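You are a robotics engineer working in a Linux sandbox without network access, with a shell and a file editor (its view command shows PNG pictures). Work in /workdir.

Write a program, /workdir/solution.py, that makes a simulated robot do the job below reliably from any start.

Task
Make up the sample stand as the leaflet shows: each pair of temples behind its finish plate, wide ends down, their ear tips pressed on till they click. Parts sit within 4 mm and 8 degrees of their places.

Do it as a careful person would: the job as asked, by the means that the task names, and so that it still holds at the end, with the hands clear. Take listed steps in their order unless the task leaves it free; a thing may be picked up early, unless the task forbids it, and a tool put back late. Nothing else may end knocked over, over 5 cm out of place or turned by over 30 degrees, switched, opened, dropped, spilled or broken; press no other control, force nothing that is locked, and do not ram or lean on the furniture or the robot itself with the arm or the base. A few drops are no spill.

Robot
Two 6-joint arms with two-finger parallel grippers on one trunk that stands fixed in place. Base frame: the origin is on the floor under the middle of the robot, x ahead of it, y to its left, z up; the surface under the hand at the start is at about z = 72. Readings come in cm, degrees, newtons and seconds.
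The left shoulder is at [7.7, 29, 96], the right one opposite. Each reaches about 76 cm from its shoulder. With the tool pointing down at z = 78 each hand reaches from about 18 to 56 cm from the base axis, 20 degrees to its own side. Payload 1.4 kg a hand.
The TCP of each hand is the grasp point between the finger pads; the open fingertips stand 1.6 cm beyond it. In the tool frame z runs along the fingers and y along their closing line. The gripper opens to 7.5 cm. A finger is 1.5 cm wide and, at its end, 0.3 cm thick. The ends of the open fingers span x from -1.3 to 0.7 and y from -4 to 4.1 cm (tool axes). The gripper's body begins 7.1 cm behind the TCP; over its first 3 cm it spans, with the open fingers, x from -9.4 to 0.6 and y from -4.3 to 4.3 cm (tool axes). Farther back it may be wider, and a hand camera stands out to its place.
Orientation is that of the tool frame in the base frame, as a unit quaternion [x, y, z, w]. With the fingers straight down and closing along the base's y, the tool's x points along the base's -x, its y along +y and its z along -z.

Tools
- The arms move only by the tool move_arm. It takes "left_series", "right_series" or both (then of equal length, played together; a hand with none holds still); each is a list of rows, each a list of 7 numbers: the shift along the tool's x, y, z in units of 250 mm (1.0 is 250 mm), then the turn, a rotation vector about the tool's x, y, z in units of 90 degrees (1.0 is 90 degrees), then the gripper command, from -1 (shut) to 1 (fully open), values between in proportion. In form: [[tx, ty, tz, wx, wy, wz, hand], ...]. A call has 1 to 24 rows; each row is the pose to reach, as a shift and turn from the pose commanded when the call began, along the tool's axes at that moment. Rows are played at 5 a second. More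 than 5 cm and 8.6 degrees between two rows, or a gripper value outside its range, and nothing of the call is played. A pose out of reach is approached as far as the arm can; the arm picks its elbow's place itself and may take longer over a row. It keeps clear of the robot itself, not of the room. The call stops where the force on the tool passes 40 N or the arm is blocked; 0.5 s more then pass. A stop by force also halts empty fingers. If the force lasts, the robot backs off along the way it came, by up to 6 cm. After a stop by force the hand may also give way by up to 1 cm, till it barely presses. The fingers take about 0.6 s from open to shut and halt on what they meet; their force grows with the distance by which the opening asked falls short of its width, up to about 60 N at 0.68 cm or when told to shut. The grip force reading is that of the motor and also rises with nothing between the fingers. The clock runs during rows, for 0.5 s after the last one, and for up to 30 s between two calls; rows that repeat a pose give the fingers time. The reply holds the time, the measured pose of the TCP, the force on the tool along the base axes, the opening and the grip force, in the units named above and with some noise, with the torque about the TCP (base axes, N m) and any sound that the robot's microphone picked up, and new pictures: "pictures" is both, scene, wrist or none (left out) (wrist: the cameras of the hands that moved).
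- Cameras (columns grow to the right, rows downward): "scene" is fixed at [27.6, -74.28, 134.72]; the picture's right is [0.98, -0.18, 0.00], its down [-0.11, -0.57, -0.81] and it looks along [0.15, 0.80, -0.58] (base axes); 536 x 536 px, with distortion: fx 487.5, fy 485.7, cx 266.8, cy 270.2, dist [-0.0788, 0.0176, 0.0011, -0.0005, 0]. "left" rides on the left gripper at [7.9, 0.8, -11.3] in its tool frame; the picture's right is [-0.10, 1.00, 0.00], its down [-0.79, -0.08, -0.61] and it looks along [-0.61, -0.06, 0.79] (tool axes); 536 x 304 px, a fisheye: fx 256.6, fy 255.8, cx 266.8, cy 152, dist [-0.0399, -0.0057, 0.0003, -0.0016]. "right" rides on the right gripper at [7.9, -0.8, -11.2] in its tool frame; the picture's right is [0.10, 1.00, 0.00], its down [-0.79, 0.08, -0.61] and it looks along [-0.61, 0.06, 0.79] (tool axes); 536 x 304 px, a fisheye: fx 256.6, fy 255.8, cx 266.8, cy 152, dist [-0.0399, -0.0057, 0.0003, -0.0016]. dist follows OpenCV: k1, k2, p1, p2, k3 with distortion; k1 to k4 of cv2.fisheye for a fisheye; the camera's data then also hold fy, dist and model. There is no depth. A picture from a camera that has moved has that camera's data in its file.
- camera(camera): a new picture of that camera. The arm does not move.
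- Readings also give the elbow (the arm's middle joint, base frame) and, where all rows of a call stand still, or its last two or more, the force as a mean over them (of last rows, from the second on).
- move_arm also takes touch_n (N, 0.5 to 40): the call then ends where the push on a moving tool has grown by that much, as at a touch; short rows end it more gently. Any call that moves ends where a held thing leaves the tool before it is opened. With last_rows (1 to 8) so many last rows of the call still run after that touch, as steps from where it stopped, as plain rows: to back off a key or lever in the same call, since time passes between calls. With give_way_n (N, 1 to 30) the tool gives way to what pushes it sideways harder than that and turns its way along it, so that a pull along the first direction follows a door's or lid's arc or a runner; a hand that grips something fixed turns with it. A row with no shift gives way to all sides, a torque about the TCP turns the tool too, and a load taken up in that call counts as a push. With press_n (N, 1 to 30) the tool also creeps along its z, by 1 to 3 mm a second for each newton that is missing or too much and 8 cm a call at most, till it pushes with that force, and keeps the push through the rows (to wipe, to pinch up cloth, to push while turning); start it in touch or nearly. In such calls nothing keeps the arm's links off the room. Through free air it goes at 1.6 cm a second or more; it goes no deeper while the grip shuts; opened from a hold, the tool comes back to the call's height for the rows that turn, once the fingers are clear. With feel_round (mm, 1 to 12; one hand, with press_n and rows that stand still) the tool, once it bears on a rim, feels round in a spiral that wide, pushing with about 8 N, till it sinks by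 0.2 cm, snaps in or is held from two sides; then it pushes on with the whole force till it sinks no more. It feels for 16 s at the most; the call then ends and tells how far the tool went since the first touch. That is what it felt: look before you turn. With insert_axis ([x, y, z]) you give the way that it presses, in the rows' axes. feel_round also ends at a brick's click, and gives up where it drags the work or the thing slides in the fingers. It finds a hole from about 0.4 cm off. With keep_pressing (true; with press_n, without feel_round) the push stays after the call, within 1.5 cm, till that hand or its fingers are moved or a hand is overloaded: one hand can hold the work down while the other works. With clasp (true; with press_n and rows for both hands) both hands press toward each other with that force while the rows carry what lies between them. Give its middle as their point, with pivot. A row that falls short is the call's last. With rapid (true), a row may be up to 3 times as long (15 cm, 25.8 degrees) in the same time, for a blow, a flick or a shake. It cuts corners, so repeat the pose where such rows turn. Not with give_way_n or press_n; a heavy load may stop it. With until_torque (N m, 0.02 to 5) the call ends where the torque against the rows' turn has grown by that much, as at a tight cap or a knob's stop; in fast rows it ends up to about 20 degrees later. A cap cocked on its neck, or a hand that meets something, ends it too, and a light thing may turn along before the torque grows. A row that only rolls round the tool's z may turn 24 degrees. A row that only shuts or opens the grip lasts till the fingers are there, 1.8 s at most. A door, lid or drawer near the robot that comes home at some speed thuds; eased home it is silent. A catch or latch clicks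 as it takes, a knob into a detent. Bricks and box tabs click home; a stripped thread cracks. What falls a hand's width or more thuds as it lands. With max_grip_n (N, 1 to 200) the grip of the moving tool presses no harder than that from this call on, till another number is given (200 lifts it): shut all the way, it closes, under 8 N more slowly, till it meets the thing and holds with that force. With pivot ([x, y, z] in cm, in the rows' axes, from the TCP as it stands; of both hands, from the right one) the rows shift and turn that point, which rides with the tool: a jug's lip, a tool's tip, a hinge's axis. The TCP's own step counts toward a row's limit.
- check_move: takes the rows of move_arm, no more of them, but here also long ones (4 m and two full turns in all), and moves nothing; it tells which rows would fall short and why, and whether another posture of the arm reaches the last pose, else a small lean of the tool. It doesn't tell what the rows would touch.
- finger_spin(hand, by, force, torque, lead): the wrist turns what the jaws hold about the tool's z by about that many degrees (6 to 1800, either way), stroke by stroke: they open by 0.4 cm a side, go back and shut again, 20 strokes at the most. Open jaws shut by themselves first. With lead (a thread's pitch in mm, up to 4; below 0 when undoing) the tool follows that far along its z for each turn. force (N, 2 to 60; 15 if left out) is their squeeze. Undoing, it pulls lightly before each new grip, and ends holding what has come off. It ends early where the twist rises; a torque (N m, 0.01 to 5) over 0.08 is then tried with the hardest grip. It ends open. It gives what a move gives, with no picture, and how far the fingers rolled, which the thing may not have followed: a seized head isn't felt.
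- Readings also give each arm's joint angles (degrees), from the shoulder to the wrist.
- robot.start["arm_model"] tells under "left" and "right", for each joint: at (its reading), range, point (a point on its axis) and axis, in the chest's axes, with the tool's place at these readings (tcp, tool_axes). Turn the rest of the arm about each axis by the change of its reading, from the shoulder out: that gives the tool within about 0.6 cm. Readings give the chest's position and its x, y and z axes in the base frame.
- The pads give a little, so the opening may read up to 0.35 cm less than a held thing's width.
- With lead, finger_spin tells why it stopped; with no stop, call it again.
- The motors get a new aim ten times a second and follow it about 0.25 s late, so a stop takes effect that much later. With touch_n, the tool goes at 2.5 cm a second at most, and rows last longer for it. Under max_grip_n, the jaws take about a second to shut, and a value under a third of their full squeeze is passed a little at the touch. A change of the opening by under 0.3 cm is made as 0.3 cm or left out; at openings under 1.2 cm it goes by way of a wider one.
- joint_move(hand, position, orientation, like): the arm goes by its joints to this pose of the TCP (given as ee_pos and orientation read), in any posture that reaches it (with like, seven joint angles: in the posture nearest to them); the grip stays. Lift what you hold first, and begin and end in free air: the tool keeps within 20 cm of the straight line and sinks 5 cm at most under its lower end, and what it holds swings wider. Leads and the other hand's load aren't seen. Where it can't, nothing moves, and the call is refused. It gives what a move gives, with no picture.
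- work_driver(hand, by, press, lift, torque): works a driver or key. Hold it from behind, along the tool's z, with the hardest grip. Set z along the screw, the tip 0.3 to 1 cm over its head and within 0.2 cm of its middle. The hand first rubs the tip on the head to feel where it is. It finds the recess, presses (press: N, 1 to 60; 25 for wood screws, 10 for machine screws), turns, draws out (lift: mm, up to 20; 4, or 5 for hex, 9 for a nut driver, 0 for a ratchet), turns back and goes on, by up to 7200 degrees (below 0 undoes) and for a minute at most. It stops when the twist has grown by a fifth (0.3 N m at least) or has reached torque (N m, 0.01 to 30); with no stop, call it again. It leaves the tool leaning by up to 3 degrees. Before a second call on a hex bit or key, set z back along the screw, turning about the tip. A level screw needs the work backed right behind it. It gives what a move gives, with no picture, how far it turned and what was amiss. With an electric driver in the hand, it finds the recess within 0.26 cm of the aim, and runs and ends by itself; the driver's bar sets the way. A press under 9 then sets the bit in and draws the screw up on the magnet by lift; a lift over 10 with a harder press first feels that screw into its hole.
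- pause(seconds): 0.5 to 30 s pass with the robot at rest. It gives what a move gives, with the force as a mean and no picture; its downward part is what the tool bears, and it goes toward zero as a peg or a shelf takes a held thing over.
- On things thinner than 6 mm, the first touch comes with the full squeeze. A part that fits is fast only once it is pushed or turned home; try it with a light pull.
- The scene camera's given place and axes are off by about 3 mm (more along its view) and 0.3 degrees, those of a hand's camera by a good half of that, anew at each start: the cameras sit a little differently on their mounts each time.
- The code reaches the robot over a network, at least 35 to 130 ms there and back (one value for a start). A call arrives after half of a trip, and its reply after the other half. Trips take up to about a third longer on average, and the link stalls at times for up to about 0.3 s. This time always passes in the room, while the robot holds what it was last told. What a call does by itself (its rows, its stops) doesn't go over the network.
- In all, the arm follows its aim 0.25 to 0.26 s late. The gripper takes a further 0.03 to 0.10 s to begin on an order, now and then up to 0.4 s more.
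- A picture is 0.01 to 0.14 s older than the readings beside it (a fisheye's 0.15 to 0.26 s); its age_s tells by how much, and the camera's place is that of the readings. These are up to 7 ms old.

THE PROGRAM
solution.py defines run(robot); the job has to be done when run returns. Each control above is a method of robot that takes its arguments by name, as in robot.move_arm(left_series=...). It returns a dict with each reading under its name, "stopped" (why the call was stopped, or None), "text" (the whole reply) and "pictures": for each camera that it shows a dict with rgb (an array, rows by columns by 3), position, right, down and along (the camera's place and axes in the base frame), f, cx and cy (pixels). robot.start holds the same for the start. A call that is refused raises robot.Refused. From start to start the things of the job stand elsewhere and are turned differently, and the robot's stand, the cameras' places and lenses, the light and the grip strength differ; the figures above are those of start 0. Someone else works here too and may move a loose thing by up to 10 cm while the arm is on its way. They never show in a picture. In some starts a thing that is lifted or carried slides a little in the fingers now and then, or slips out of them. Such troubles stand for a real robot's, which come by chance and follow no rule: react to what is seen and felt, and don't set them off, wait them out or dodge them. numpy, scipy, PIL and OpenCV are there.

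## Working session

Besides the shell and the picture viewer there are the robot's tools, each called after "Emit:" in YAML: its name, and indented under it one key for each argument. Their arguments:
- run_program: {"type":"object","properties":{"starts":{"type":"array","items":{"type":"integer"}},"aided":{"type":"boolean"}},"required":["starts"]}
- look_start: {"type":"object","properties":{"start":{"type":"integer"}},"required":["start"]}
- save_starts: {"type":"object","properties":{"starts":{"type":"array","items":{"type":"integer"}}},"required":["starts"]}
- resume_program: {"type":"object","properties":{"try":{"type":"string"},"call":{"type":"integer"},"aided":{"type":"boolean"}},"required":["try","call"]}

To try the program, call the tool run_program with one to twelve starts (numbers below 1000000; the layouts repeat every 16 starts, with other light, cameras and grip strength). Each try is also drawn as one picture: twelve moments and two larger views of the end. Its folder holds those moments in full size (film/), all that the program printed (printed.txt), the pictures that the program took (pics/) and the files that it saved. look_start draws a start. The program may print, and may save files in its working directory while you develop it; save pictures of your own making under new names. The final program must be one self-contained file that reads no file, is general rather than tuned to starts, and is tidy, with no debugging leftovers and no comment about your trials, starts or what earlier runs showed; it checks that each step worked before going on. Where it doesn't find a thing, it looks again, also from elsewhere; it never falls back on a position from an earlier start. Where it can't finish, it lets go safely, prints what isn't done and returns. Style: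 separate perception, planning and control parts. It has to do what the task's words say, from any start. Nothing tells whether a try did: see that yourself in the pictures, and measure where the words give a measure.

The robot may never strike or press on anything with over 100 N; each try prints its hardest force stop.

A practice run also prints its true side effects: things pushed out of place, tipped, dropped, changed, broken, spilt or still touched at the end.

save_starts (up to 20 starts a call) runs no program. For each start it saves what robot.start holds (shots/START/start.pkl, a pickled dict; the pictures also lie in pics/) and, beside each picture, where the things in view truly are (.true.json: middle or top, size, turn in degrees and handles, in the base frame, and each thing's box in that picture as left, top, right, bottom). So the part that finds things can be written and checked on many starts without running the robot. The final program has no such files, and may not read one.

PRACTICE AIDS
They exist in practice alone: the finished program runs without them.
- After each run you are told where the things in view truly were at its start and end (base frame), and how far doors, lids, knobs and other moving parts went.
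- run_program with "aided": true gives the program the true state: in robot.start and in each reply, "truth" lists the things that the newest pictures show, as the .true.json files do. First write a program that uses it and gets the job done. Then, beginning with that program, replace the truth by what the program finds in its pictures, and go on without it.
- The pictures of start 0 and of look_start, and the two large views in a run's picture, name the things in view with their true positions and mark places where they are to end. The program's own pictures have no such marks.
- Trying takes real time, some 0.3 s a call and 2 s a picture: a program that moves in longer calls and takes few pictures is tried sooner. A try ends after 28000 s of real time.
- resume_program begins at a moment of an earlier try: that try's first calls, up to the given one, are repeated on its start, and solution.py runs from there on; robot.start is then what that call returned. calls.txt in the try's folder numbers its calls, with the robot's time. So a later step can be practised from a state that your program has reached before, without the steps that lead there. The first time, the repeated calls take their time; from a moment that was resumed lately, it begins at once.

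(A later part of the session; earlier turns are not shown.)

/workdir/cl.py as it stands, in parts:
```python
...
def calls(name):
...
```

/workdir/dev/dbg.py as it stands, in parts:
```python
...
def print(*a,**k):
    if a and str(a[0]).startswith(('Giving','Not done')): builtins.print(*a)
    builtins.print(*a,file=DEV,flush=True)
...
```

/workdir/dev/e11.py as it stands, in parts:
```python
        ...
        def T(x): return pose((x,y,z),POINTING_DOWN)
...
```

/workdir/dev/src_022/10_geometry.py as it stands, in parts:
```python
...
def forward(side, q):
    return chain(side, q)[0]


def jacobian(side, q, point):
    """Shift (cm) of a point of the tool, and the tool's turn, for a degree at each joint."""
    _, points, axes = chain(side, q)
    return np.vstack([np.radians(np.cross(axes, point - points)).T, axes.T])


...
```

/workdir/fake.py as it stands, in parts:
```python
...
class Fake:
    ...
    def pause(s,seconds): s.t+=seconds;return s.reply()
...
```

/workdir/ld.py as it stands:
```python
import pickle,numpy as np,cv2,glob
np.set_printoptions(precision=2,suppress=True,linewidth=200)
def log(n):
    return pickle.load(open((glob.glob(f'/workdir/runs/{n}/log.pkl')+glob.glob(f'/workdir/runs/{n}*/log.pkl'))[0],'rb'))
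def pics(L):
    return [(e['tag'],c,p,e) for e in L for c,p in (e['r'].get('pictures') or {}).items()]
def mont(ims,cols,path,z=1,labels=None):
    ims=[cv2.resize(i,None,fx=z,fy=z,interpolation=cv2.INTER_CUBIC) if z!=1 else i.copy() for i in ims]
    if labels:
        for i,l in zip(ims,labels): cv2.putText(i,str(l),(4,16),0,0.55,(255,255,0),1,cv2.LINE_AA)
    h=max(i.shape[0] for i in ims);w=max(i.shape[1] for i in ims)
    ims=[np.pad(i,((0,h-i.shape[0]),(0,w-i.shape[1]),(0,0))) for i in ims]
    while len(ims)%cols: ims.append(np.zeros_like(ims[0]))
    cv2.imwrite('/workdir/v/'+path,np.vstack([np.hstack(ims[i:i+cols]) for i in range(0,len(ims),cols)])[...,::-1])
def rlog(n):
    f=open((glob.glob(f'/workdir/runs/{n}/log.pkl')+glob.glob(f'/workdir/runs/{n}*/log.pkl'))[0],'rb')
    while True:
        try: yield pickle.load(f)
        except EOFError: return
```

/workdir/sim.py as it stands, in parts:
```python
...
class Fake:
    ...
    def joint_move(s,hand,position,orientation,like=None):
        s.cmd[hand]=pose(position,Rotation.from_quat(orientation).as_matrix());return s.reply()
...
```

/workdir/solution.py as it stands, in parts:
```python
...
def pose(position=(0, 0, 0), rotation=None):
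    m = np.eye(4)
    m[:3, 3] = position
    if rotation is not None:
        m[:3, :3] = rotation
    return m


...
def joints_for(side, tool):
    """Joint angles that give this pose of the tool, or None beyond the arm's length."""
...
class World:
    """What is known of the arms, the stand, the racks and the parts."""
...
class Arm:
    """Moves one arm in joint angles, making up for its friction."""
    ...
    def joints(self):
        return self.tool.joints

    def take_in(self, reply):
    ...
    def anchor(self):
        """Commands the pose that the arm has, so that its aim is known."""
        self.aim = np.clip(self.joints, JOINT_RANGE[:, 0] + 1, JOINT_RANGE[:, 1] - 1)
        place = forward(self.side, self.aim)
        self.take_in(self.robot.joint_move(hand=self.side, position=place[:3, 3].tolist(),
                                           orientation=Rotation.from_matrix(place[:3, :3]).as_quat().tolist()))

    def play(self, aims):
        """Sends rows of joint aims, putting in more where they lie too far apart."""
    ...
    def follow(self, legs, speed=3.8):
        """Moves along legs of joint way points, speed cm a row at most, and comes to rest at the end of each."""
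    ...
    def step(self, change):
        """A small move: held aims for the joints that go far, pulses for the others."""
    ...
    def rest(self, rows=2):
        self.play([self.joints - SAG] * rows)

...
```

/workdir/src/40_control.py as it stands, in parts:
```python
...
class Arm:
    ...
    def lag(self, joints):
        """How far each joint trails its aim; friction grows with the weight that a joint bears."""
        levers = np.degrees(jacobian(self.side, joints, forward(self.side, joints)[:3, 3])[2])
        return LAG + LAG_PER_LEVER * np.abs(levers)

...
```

```bash
cd /workdir; cat > t21.py <<'E'
from cl import *
np.set_printoptions(formatter={'float':lambda x:'%5.2f'%x})
K=np.radians([80,80,80,10,10,10]);R=[]
a,b=map(int,sys.argv[2:4])
for n,h,q0,A,q1,r in calls(sys.argv[1]):
    if A is None or r['stopped']: continue
    J=jacobian(h,q1,forward(h,q1)[:3,3]);J=np.vstack([np.degrees(J[:3])/100,J[3:]])
    off=-(J.T@np.r_[r[h+'_wrist_force'],r[h+'_moment']])/K
    R.append(np.r_[q1[2],A[-1]-q1,off])
    if a<=n<=b: print(n,h[0],'%2d'%len(A),'aim-q',A[-1]-q1,'from F',off,'diff',off-(A[-1]-q1),'got',(q1-q0)[1:4])
R=np.array(R)
for lo,hi in ((20,35),(35,45),(45,60),(60,80),(80,170)):
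    m=(R[:,0]>lo)&(R[:,0]<hi)
    if m.sum()>4: d=R[m,7:]-R[m,1:7];print(lo,hi,m.sum(),'med',np.median(d,0),'mad',1.48*np.median(np.abs(d-np.median(d,0)),0),'corr',np.array([np.corrcoef(R[m,1+j],R[m,7+j])[0,1] for j in range(6)]))
E
python t21.py 022_start21 163 205; python t21.py 022_start0 0 0
```

```text
163 l  6 aim-q [ 0.04 -0.15 -0.56  0.30 -0.01 -0.21] from F [-0.17  1.71  2.21 15.51  1.07 -1.41] diff [-0.21  1.86  2.77 15.20  1.08 -1.20] got [-0.03  0.38 -0.30]
164 l  3 aim-q [-0.06  0.22 -0.73  0.58 -0.10 -0.02] from F [ 0.21 -1.09 -1.46 -10.39 -1.00  1.00] diff [ 0.27 -1.31 -0.73 -10.97 -0.90  1.02] got [-0.78  0.73 -0.58]
165 l  3 aim-q [-0.02 -0.37  2.44 -1.18  0.04 -0.10] from F [ 0.29  0.41  0.15 -0.48 -0.95  0.20] diff [ 0.31  0.78 -2.29  0.70 -0.99  0.30] got [ 0.19 -2.42  1.18]
172 l  6 aim-q [ 0.00  0.36  0.49 -0.31 -0.03 -0.07] from F [-0.16  0.60  0.69  4.62  0.65 -0.57] diff [-0.16  0.24  0.20  4.94  0.67 -0.49] got [ 0.37 -0.71  0.42]
173 l  5 aim-q [-0.07 -0.48 -1.65  1.59 -0.09 -0.08] from F [-0.37  0.46  1.41 13.22  2.07 -1.29] diff [-0.31  0.94  3.06 11.63  2.16 -1.21] got [ 0.99  1.81 -1.59]
174 l  6 aim-q [ 0.06 -0.05  0.33  0.07  0.00 -0.11] from F [ 0.10 -0.99 -1.60 -12.46 -0.98  1.28] diff [ 0.04 -0.94 -1.93 -12.54 -0.98  1.39] got [-1.39  0.12 -0.07]
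175 l  3 aim-q [ 0.09 -0.12 -1.53  1.13 -0.08  0.06] from F [ 0.03 -0.18  0.02  1.17  0.32 -0.37] diff [-0.07 -0.06  1.54  0.04  0.40 -0.43] got [-0.06  2.05 -1.13]
176 l  3 aim-q [ 0.03 -0.73 -0.01 -0.01 -0.15 -0.01] from F [-0.07  0.15  0.45  4.05  0.35 -0.60] diff [-0.11  0.88  0.46  4.06  0.50 -0.59] got [-0.08  0.02  0.01]
177 l  3 aim-q [ 0.06 -0.26 -1.83  1.49 -0.13  0.01] from F [-0.46  0.66  1.83 15.76  2.12 -1.75] diff [-0.52  0.92  3.66 14.28  2.25 -1.76] got [-0.48  1.82 -1.49]
180 l  3 aim-q [-0.04 -0.55 -0.06  0.07 -0.02  0.08] from F [-0.22  0.08  0.44  4.08  0.81 -0.31] diff [-0.18  0.63  0.50  4.01  0.83 -0.39] got [-0.47  0.18 -0.05]
181 l  3 aim-q [ 0.00 -0.43  0.02  0.03 -0.08  0.03] from F [-0.22  0.46  0.92  7.33  1.13 -0.79] diff [-0.23  0.89  0.90  7.30  1.21 -0.82] got [-0.13 -0.04 -0.03]
182 l  3 aim-q [-0.03 -0.52  0.15 -0.14  0.01 -0.14] from F [-0.10 -0.51 -0.70 -4.85  0.04  0.33] diff [-0.08  0.01 -0.85 -4.71  0.03  0.47] got [ 0.04 -0.05  0.14]
183 l  3 aim-q [-0.00 -0.16  0.42 -0.11 -0.02  0.00] from F [-0.31  0.30  0.03 -1.09  0.26 -0.10] diff [-0.30  0.47 -0.40 -0.99  0.28 -0.11] got [-0.02 -0.60  0.11]
184 l  3 aim-q [ 0.04 -0.20  0.73 -0.49  0.09 -0.00] from F [ 0.30 -0.97 -1.47 -10.75 -1.35  1.24] diff [ 0.26 -0.77 -2.20 -10.26 -1.44  1.24] got [ 0.02 -0.40  0.49]
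185 l  3 aim-q [-0.01 -0.15 -1.06  0.47 -0.10  0.02] from F [-0.27 -0.76 -0.78 -4.48  0.60  0.08] diff [-0.26 -0.61  0.28 -4.95  0.70  0.06] got [-0.03  1.21 -0.47]
188 l  7 aim-q [-0.00  0.22 -0.10  0.04 -0.07 -0.03] from F [-0.46  0.59  0.49  2.34  0.90 -0.54] diff [-0.46  0.37  0.59  2.30  0.97 -0.52] got [ 0.03  0.01 -0.01]
191 l  7 aim-q [ 0.02  0.67 -0.64  0.60 -0.04 -0.02] from F [ 0.36 -0.89 -1.49 -10.92 -1.59  0.94] diff [ 0.35 -1.56 -0.85 -11.52 -1.55  0.96] got [ 0.05  0.45 -0.53]
194 l  7 aim-q [-0.02 -0.33  0.17 -0.07 -0.09 -0.01] from F [-0.07 -0.99 -0.90 -4.69  0.25  0.50] diff [-0.05 -0.65 -1.07 -4.62  0.34  0.52] got [-0.06 -2.04  2.06]
195 l  7 aim-q [-0.14 -0.09 -1.02  0.43 -0.04  0.19] from F [-0.42  1.94  2.90 20.21  2.21 -1.30] diff [-0.28  2.02  3.92 19.78  2.26 -1.49] got [-1.14  3.14 -1.76]
200 l  6 aim-q [-0.03 -0.43  1.30 -0.20 -0.07  0.00] from F [ 0.27 -0.92 -1.06 -6.57 -0.99  0.60] diff [ 0.31 -0.49 -2.36 -6.37 -0.91  0.60] got [ 1.12 -3.15  0.28]
201 l  6 aim-q [-0.02 -0.17 -0.35 -0.19 -0.08  0.02] from F [ 0.21 -1.07 -1.35 -8.81 -0.94  0.70] diff [ 0.23 -0.90 -1.00 -8.62 -0.86  0.67] got [-0.01  1.33  0.19]
202 l  3 aim-q [-0.00 -0.16 -0.76 -0.08  0.02  0.06] from F [ 0.49 -1.24 -1.34 -8.02 -1.20  1.13] diff [ 0.49 -1.08 -0.58 -7.94 -1.22  1.07] got [-0.02  0.18  0.08]
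203 l  3 aim-q [-0.03 -0.20  1.93 -0.39  0.00  0.01] from F [ 0.08  1.31  1.50  9.65  0.20 -0.89] diff [ 0.11  1.50 -0.43 10.03  0.20 -0.89] got [ 0.02 -2.80  0.39]
204 l  7 aim-q [ 0.06 -0.42 -0.24  0.59  0.09  0.01] from F [-0.45  0.41  1.10  9.70  1.99 -1.42] diff [-0.51  0.83  1.35  9.10  1.90 -1.43] got [ 0.58  1.60 -0.59]
205 l  3 aim-q [-0.10  1.12 -1.59  0.18  0.01  0.00] from F [ 0.05  0.64  0.90  6.04  0.24 -0.22] diff [ 0.15 -0.48  2.49  5.85  0.23 -0.23] got [-1.94  2.19 -0.18]
20 35 48 med [ 0.04 -0.00 -0.47  1.25 -0.04 -0.04] mad [ 0.38  1.37  2.10 11.59  1.17  0.98] corr [-0.08  0.34 -0.21  0.30  0.20  0.10]
35 45 77 med [ 0.06 -0.20 -0.40 -3.02 -0.01  0.12] mad [ 0.36  1.21  1.62 11.08  1.14  0.94] corr [ 0.07  0.12 -0.26  0.30  0.02 -0.01]
45 60 136 med [ 0.09 -0.28 -0.35 -2.13 -0.14  0.11] mad [ 0.33  0.79  1.25  6.87  1.09  0.80] corr [-0.10 -0.01  0.03 -0.01  0.04 -0.11]
60 80 111 med [ 0.04 -0.02 -0.14 -0.37 -0.10  0.07] mad [ 0.30  0.60  0.82  5.76  0.88  0.56] corr [ 0.01 -0.09  0.25 -0.06  0.04  0.20]
80 170 53 med [ 0.07 -0.05 -0.05 -0.73  0.12  0.02] mad [ 0.26  0.37  0.53  2.75  0.84  0.33] corr [-0.01  0.35  0.47 -0.27  0.25  0.36]
35 45 31 med [-0.04  0.20  0.42  2.15  0.09 -0.28] mad [ 0.40  1.50  1.68 11.77  1.00  1.10] corr [ 0.38 -0.41  0.43 -0.05  0.34  0.11]
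45 60 70 med [ 0.00  0.09  0.41  0.89 -0.13  0.02] mad [ 0.30  0.73  0.89  6.80  0.64  0.55] corr [-0.09  0.74  0.67  0.15  0.58 -0.01]
60 80 88 med [ 0.04 -0.00  0.28  0.59 -0.10  0.05] mad [ 0.33  0.55  0.71  5.01  0.77  0.62] corr [-0.21  0.81  0.65  0.01  0.81  0.32]
80 170 175 med [-0.01 -0.09 -0.10 -1.22 -0.32  0.01] mad [ 0.19  0.33  0.41  1.92  0.92  0.28] corr [ 0.70  0.90  0.88  0.78  0.83  0.95]
```

```bash
cd /workdir; cat > dev/e12.py <<'E'
np.set_printoptions(formatter={'float':lambda x:'%5.2f'%x},linewidth=200)
def run(robot):
    f=open('dev.txt','w');W=World();arm=Arm(robot,W,'left');arm.anchor();E=np.eye(6)
    for home in ([-5,55,38,45,80,20.],):
        home=np.array(home);arm.follow([[np.r_[-5,20,80,70,80,20.]],[home]])
        def show(tag,q0): print(tag,arm.joints-q0,'J3 %.1f'%arm.joints[2],file=f,flush=True)
        for j,c in ((5,.6),(5,.25),(4,.25),(0,.2),(1,.5),(2,.4),(2,1.0),(3,.4)):
            for s in (1,1,-1,-1,1,-1):
                q0=arm.joints;arm.step(s*c*E[j]);show('step J%d %5.2f'%(j+1,s*c),q0)
            arm.follow([[home]])
        for j,c in ((5,.6),(2,.4),(2,1.0),(1,.5)):
            for s in (1,1,-1,-1,1,-1):
                q0=arm.joints;T=forward('left',q0+s*(c+arm.lag(q0))*E[j])
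                r=robot.joint_move(hand='left',position=T[:3,3].tolist(),orientation=Rotation.from_matrix(T[:3,:3]).as_quat().tolist());arm.take_in(r);show('jm J%d %5.2f t %.1f'%(j+1,s*c,r['clock']),q0)
            arm.anchor()
        for j,c in ((5,3.),(5,10.),(4,3),(0,1),(2,2),(1,1)):
            for s in (1,1,-1,-1):
                q0=arm.joints;arm.follow([[q0+s*c*E[j]]]);show('follow J%d %5.2f'%(j+1,s*c),q0)
E
cat src/10*.py src/2*.py src/30*.py src/40*.py dev/e12.py > solution.py
```

```text
(no output)
```

Emit:
run_program:
  starts: [0]

```text
start 0: the program ran to its end; ended at 162 s after 110 calls; force stops 0; side effects: none; picture: runs/024_start0/film.png
truly, at the start (base frame, cm): sample stand middle [53.5, 2.6, 73.9], turned -85.0 degrees; gold finish plate middle [60.9, -21.5, 74.8], turned -84.0 degrees; gold temple middle [45.3, 30.0, 78.4], turned -67.0 degrees; gold temple middle [42.9, 25.5, 78.4], turned -67.0 degrees; nickel finish plate middle [56.9, -21.9, 74.8], turned -84.0 degrees; nickel temple middle [40.7, 31.5, 78.4], turned -67.0 degrees; nickel temple middle [47.8, 24.1, 78.4], turned -67.0 degrees; copper finish plate middle [61.4, -26.9, 74.8], turned -84.0 degrees; copper temple middle [44.1, 22.5, 78.4], turned -67.0 degrees; copper temple middle [44.1, 32.9, 78.4], turned -67.0 degrees; black finish plate middle [57.5, -27.3, 74.8], turned -84.0 degrees; black temple middle [46.6, 27.1, 78.4], turned -67.0 degrees; black temple middle [42.0, 28.6, 78.4], turned -67.0 degrees; brown ear tip middle [35.4, -23.6, 76.0], turned -56.0 degrees; brown ear tip middle [40.5, -24.0, 76.0], turned -56.0 degrees; blue ear tip middle [36.9, -18.7, 76.0], turned -56.0 degrees
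truly, at the end (base frame, cm): sample stand middle [53.5, 2.6, 73.9], turned -85.0 degrees; gold finish plate middle [60.9, -21.5, 74.8], turned -84.0 degrees; gold temple middle [45.3, 30.0, 78.4], turned -67.0 degrees; gold temple middle [42.9, 25.5, 78.4], turned -67.0 degrees; nickel finish plate middle [56.9, -21.9, 74.8], turned -84.0 degrees; nickel temple middle [40.7, 31.5, 78.4], turned -67.0 degrees; nickel temple middle [47.8, 24.1, 78.4], turned -67.0 degrees; copper finish plate middle [61.4, -26.9, 74.8], turned -84.0 degrees; copper temple middle [44.1, 22.5, 78.4], turned -67.0 degrees; copper temple middle [44.1, 32.9, 78.4], turned -67.0 degrees; black finish plate middle [57.5, -27.3, 74.8], turned -84.0 degrees; black temple middle [46.6, 27.1, 78.4], turned -67.0 degrees; black temple middle [42.0, 28.6, 78.4], turned -67.0 degrees; brown ear tip middle [35.4, -23.6, 76.0], turned -56.0 degrees; brown ear tip middle [40.5, -24.0, 76.0], turned -56.0 degrees; blue ear tip middle [36.9, -18.7, 76.0], turned -56.0 degrees
```

```bash
cd /workdir; cat runs/024_start0/dev.txt
```

```text
step J6  0.60 [ 0.01 -0.31  0.08 -0.22 -0.00  0.52] J3 37.8
step J6  0.60 [-0.00  0.15 -0.49  0.34  0.00  0.78] J3 37.3
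step J6 -0.60 [ 0.01 -0.13  0.23 -0.11  0.00 -0.71] J3 37.5
step J6 -0.60 [ 0.03  0.03 -0.05 -0.02 -0.01 -0.77] J3 37.5
step J6  0.60 [ 0.01  0.04 -0.17  0.02 -0.00  0.66] J3 37.3
step J6 -0.60 [ 0.03 -0.27  0.03 -0.19  0.03 -0.77] J3 37.3
step J6  0.25 [ 0.05 -0.08  0.27 -0.14 -0.04  0.24] J3 38.8
step J6  0.25 [ 0.00  0.10 -0.21  0.09 -0.00  0.29] J3 38.6
step J6 -0.25 [ 0.01 -0.05  0.10 -0.07  0.02 -0.37] J3 38.7
step J6 -0.25 [ 0.00 -0.00 -0.01 -0.00 -0.00 -0.31] J3 38.7
step J6  0.25 [-0.01  0.02 -0.20  0.07 -0.00  0.50] J3 38.5
step J6 -0.25 [-0.01 -0.01 -0.00  0.00  0.02 -0.11] J3 38.5
step J5  0.25 [ 0.01 -0.05  0.11 -0.02  0.18 -0.01] J3 37.7
step J5  0.25 [ 0.04 -0.28  0.67 -0.28  0.53  0.00] J3 38.4
step J5 -0.25 [-0.00  0.22  0.62 -0.19 -0.22  0.00] J3 39.0
step J5 -0.25 [-0.02  0.10  0.40 -0.20 -0.39  0.01] J3 39.4
step J5  0.25 [ 0.01  0.01  0.19 -0.03  0.18 -0.02] J3 39.6
step J5 -0.25 [ 0.03  0.12 -0.28  0.12 -0.09  0.01] J3 39.3
step J1  0.20 [ 0.32 -0.03 -0.05  0.03 -0.00 -0.02] J3 37.2
step J1  0.20 [ 0.20  0.05 -0.14  0.07 -0.01 -0.01] J3 37.1
step J1 -0.20 [-0.15 -0.17  0.34 -0.16  0.03  0.01] J3 37.4
step J1 -0.20 [-0.17  0.18 -0.41  0.19 -0.02  0.00] J3 37.0
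step J1  0.20 [ 0.27 -0.09 -0.01 -0.02  0.00 -0.02] J3 37.0
step J1 -0.20 [-0.22 -0.20  0.39 -0.21  0.01  0.00] J3 37.4
step J2  0.50 [-0.01  0.18  0.69 -0.10  0.00 -0.04] J3 38.9
step J2  0.50 [-0.01  0.46  0.36  0.03 -0.01  0.03] J3 39.2
step J2 -0.50 [ 0.01 -1.43  0.95 -0.14  0.01 -0.01] J3 40.2
step J2 -0.50 [-0.03 -1.32  1.40 -0.09  0.00 -0.01] J3 41.6
step J2  0.50 [ 0.02  0.52  0.30 -0.10  0.01 -0.00] J3 41.9
step J2 -0.50 [ 0.01 -0.82  0.48 -0.12  0.01 -0.01] J3 42.4
step J3  0.40 [ 0.02 -0.30  0.83 -0.26  0.01 -0.01] J3 38.0
step J3  0.40 [ 0.03  0.21  1.05 -0.16  0.01  0.03] J3 39.1
step J3 -0.40 [ 0.03  0.01  0.54 -0.35 -0.04 -0.02] J3 39.6
step J3 -0.40 [ 0.01  0.55 -0.15 -0.04  0.02  0.01] J3 39.5
step J3  0.40 [ 0.03 -0.25  0.46 -0.16  0.02 -0.00] J3 39.9
step J3 -0.40 [ 0.05  0.09 -1.21  0.20 -0.02 -0.01] J3 38.7
step J3  1.00 [ 0.04  0.11  0.48  0.27  0.01  0.00] J3 38.6
step J3  1.00 [ 0.05  0.32  1.62  0.01 -0.00 -0.00] J3 40.2
step J3 -1.00 [-0.02 -0.02 -0.08 -0.26  0.01  0.00] J3 40.1
step J3 -1.00 [-0.00 -0.03 -0.53 -0.02 -0.03  0.00] J3 39.6
step J3  1.00 [ 0.06  0.24  2.49 -0.03  0.04 -0.02] J3 42.1
step J3 -1.00 [-0.00  0.01 -1.08  0.02 -0.00  0.01] J3 41.0
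step J4  0.40 [ 0.07 -0.12 -0.71  1.19 -0.01  0.04] J3 38.1
step J4  0.40 [ 0.04  0.30  0.10  0.49 -0.00  0.00] J3 38.2
step J4 -0.40 [-0.03 -0.19 -0.60 -0.40 -0.00 -0.01] J3 37.6
step J4 -0.40 [ 0.03 -0.24  0.79 -1.10  0.01 -0.01] J3 38.4
step J4  0.40 [-0.04  0.49 -0.20  0.81  0.01  0.00] J3 38.2
step J4 -0.40 [-0.02 -0.25  1.03 -0.70 -0.02 -0.01] J3 39.2
jm J6  0.60 t 89.6 [ 0.08 -0.09  0.31  0.10  0.02  0.57] J3 37.9
jm J6  0.60 t 90.5 [ 0.00 -0.18  0.31 -0.20 -0.03  0.23] J3 38.2
jm J6 -0.60 t 91.3 [-0.01  0.24 -0.33  0.31  0.00 -0.51] J3 37.9
jm J6 -0.60 t 92.1 [-0.00 -0.26  0.64 -0.28  0.02 -0.41] J3 38.5
jm J6  0.60 t 92.9 [-0.03  0.28 -0.55  0.26 -0.01  0.53] J3 38.0
jm J6 -0.60 t 93.8 [ 0.03 -0.14  0.31 -0.13 -0.01 -0.52] J3 38.3
jm J3  0.40 t 95.4 [-0.01  0.44  1.66  0.08 -0.02  0.01] J3 39.9
jm J3  0.40 t 96.2 [-0.04  0.31  1.31  0.20  0.02 -0.00] J3 41.2
jm J3 -0.40 t 97.1 [ 0.02 -0.70 -1.39 -0.18 -0.01  0.01] J3 39.8
jm J3 -0.40 t 97.9 [ 0.04 -0.20 -1.10 -0.01  0.02 -0.00] J3 38.7
jm J3  0.40 t 98.7 [-0.05  0.42  0.01  0.21 -0.03  0.00] J3 38.7
jm J3 -0.40 t 99.6 [ 0.00 -0.31  0.30 -0.29  0.01  0.01] J3 39.0
jm J3  1.00 t 101.2 [-0.01  0.38  2.70 -0.09  0.02 -0.01] J3 41.1
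jm J3  1.00 t 102.1 [ 0.02  0.36  1.48  0.10 -0.02  0.03] J3 42.6
jm J3 -1.00 t 103.0 [ 0.01 -0.31 -1.42 -0.02  0.01  0.01] J3 41.2
jm J3 -1.00 t 103.8 [ 0.02 -0.43 -2.24  0.04 -0.00 -0.01] J3 38.9
jm J3  1.00 t 104.6 [-0.05  0.39  1.57  0.07  0.00  0.02] J3 40.5
jm J3 -1.00 t 105.5 [ 0.03 -0.32 -1.02 -0.11 -0.00 -0.03] J3 39.5
jm J2  0.50 t 107.2 [-0.03  0.76 -0.22  0.01 -0.03  0.01] J3 39.3
jm J2  0.50 t 108.0 [-0.03  0.46  0.26 -0.15 -0.02 -0.02] J3 39.5
jm J2 -0.50 t 108.8 [ 0.02 -0.14 -0.24  0.27  0.03  0.03] J3 39.3
jm J2 -0.50 t 109.7 [ 0.00 -0.21  0.20 -0.10 -0.03 -0.01] J3 39.5
jm J2  0.50 t 110.5 [ 0.05  0.35 -0.09 -0.10  0.04 -0.01] J3 39.4
jm J2 -0.50 t 111.4 [-0.00 -0.50  0.40 -0.01 -0.02  0.00] J3 39.8
follow J6  3.00 [ 0.00 -0.07  0.01 -0.11 -0.01  3.01] J3 38.9
follow J6  3.00 [-0.05 -0.02 -0.10  0.01 -0.04  2.91] J3 38.8
follow J6 -3.00 [-0.00 -0.19  0.39 -0.22  0.03 -2.90] J3 39.2
follow J6 -3.00 [ 0.06  0.11 -0.23  0.16  0.01 -2.91] J3 39.0
follow J6 10.00 [ 0.01 -0.09  0.12 -0.07  0.01  9.90] J3 39.1
follow J6 10.00 [-0.00  0.02  0.00 -0.01 -0.01  9.90] J3 39.1
follow J6 -10.00 [-0.02  0.07 -0.20  0.12 -0.00 -9.79] J3 38.9
follow J6 -10.00 [-0.01 -0.13  0.30 -0.18 -0.01 -9.91] J3 39.2
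follow J5  3.00 [-0.01  0.26  0.10  0.07  2.82 -0.00] J3 39.3
follow J5  3.00 [-0.01 -0.11  0.32 -0.18  2.79 -0.01] J3 39.6
follow J5 -3.00 [-0.01  0.05 -0.14  0.08 -3.02 -0.00] J3 39.5
follow J5 -3.00 [ 0.03 -0.00 -0.08  0.04 -2.79  0.02] J3 39.4
follow J1  1.00 [ 0.92 -0.08  0.20 -0.11 -0.02 -0.01] J3 39.6
follow J1  1.00 [ 0.98  0.06 -0.15  0.07  0.03  0.02] J3 39.5
follow J1 -1.00 [-0.98  0.02 -0.06  0.03  0.00 -0.03] J3 39.4
follow J1 -1.00 [-0.97 -0.02 -0.02 -0.00  0.00  0.01] J3 39.4
follow J3  2.00 [ 0.03  0.65  1.93  0.29 -0.02 -0.01] J3 41.3
follow J3  2.00 [ 0.02  0.20  2.51  0.02  0.01 -0.02] J3 43.8
follow J3 -2.00 [ 0.02 -0.17 -1.80 -0.12 -0.00  0.03] J3 42.0
follow J3 -2.00 [ 0.05 -0.42 -2.69 -0.07  0.01  0.01] J3 39.3
follow J2  1.00 [-0.00  1.42  0.68 -0.14 -0.02 -0.01] J3 40.0
follow J2  1.00 [-0.05  1.29 -0.31 -0.01  0.01  0.01] J3 39.7
follow J2 -1.00 [ 0.04 -0.19 -0.89  0.42  0.01 -0.00] J3 38.8
follow J2 -1.00 [ 0.00 -1.32 -0.20 -0.10 -0.02 -0.02] J3 38.6
```

```bash
cd /workdir; cat > dev/e12.py <<'E'
np.set_printoptions(formatter={'float':lambda x:'%5.2f'%x},linewidth=200)
def run(robot):
    f=open('dev.txt','w');W=World();arm=Arm(robot,W,'left');arm.anchor();E=np.eye(6);ti=arm.take_in;L=[]
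    def take(r): ti(r);L.append(r)
    arm.take_in=take
    home=np.array([-5,55,38,45,80,20.]);arm.follow([[np.r_[-5,20,80,70,80,20.]],[home]])
    def show(tag,q0):
        r=L[-1];T=pose(r['left_ee_pos'],Rotation.from_quat(r['left_orientation']).as_matrix())
        print('%-16s'%tag,(arm.joints-q0)[1:4],'raw',r['left_joint angles'][1:5],'ik',joints_for('left',T)[1:4],'aim-q',(arm.aim-arm.joints)[1:4],'F',r['left_wrist_force'],file=f,flush=True)
    for _ in range(5): q0=arm.joints;take(robot.pause(seconds=.5));show('pause',q0)
    for _ in range(5): q0=arm.joints;arm.rest();show('rest',q0)
    for tag,d in (('J2',E[1]),('J3',E[2]),('null',np.array([0,-.5,1,-.5,0,0]))):
        base=arm.joints;a=0
        for s in [1]*8+[-1]*16+[1]*8:
            q0=arm.joints;arm.play([base+(a+s*.5*k/4)*d for k in (1,2,3,4)]);a+=s*.5;show('%s %.1f'%(tag,a),base)
E
cat src/10*.py src/2*.py src/30*.py src/40*.py dev/e12.py > solution.py
```

```text
(no output)
```

Emit:
run_program:
  starts: [0]

```text
start 0: the program ran to its end; ended at 154 s after 108 calls; force stops 0; side effects: none; picture: runs/025_start0/film.png
truly, at the start (base frame, cm): sample stand middle [53.5, 2.6, 73.9], turned -85.0 degrees; gold finish plate middle [60.9, -21.5, 74.8], turned -84.0 degrees; gold temple middle [45.3, 30.0, 78.4], turned -67.0 degrees; gold temple middle [42.9, 25.5, 78.4], turned -67.0 degrees; nickel finish plate middle [56.9, -21.9, 74.8], turned -84.0 degrees; nickel temple middle [40.7, 31.5, 78.4], turned -67.0 degrees; nickel temple middle [47.8, 24.1, 78.4], turned -67.0 degrees; copper finish plate middle [61.4, -26.9, 74.8], turned -84.0 degrees; copper temple middle [44.1, 22.5, 78.4], turned -67.0 degrees; copper temple middle [44.1, 32.9, 78.4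], turned -67.0 degrees; black finish plate middle [57.5, -27.3, 74.8], turned -84.0 degrees; black temple middle [46.6, 27.1, 78.4], turned -67.0 degrees; black temple middle [42.0, 28.6, 78.4], turned -67.0 degrees; brown ear tip middle [35.4, -23.6, 76.0], turned -56.0 degrees; brown ear tip middle [40.5, -24.0, 76.0], turned -56.0 degrees; blue ear tip middle [36.9, -18.7, 76.0], turned -56.0 degrees
truly, at the end (base frame, cm): sample stand middle [53.5, 2.6, 73.9], turned -85.0 degrees; gold finish plate middle [60.9, -21.5, 74.8], turned -84.0 degrees; gold temple middle [45.3, 30.0, 78.4], turned -67.0 degrees; gold temple middle [42.9, 25.5, 78.4], turned -67.0 degrees; nickel finish plate middle [56.9, -21.9, 74.8], turned -84.0 degrees; nickel temple middle [40.7, 31.5, 78.4], turned -67.0 degrees; nickel temple middle [47.8, 24.1, 78.4], turned -67.0 degrees; copper finish plate middle [61.4, -26.9, 74.8], turned -84.0 degrees; copper temple middle [44.1, 22.5, 78.4], turned -67.0 degrees; copper temple middle [44.1, 32.9, 78.4], turned -67.0 degrees; black finish plate middle [57.5, -27.3, 74.8], turned -84.0 degrees; black temple middle [46.6, 27.1, 78.4], turned -67.0 degrees; black temple middle [42.0, 28.6, 78.4], turned -67.0 degrees; brown ear tip middle [35.4, -23.6, 76.0], turned -56.0 degrees; brown ear tip middle [40.5, -24.0, 76.0], turned -56.0 degrees; blue ear tip middle [36.9, -18.7, 76.0], turned -56.0 degrees
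```

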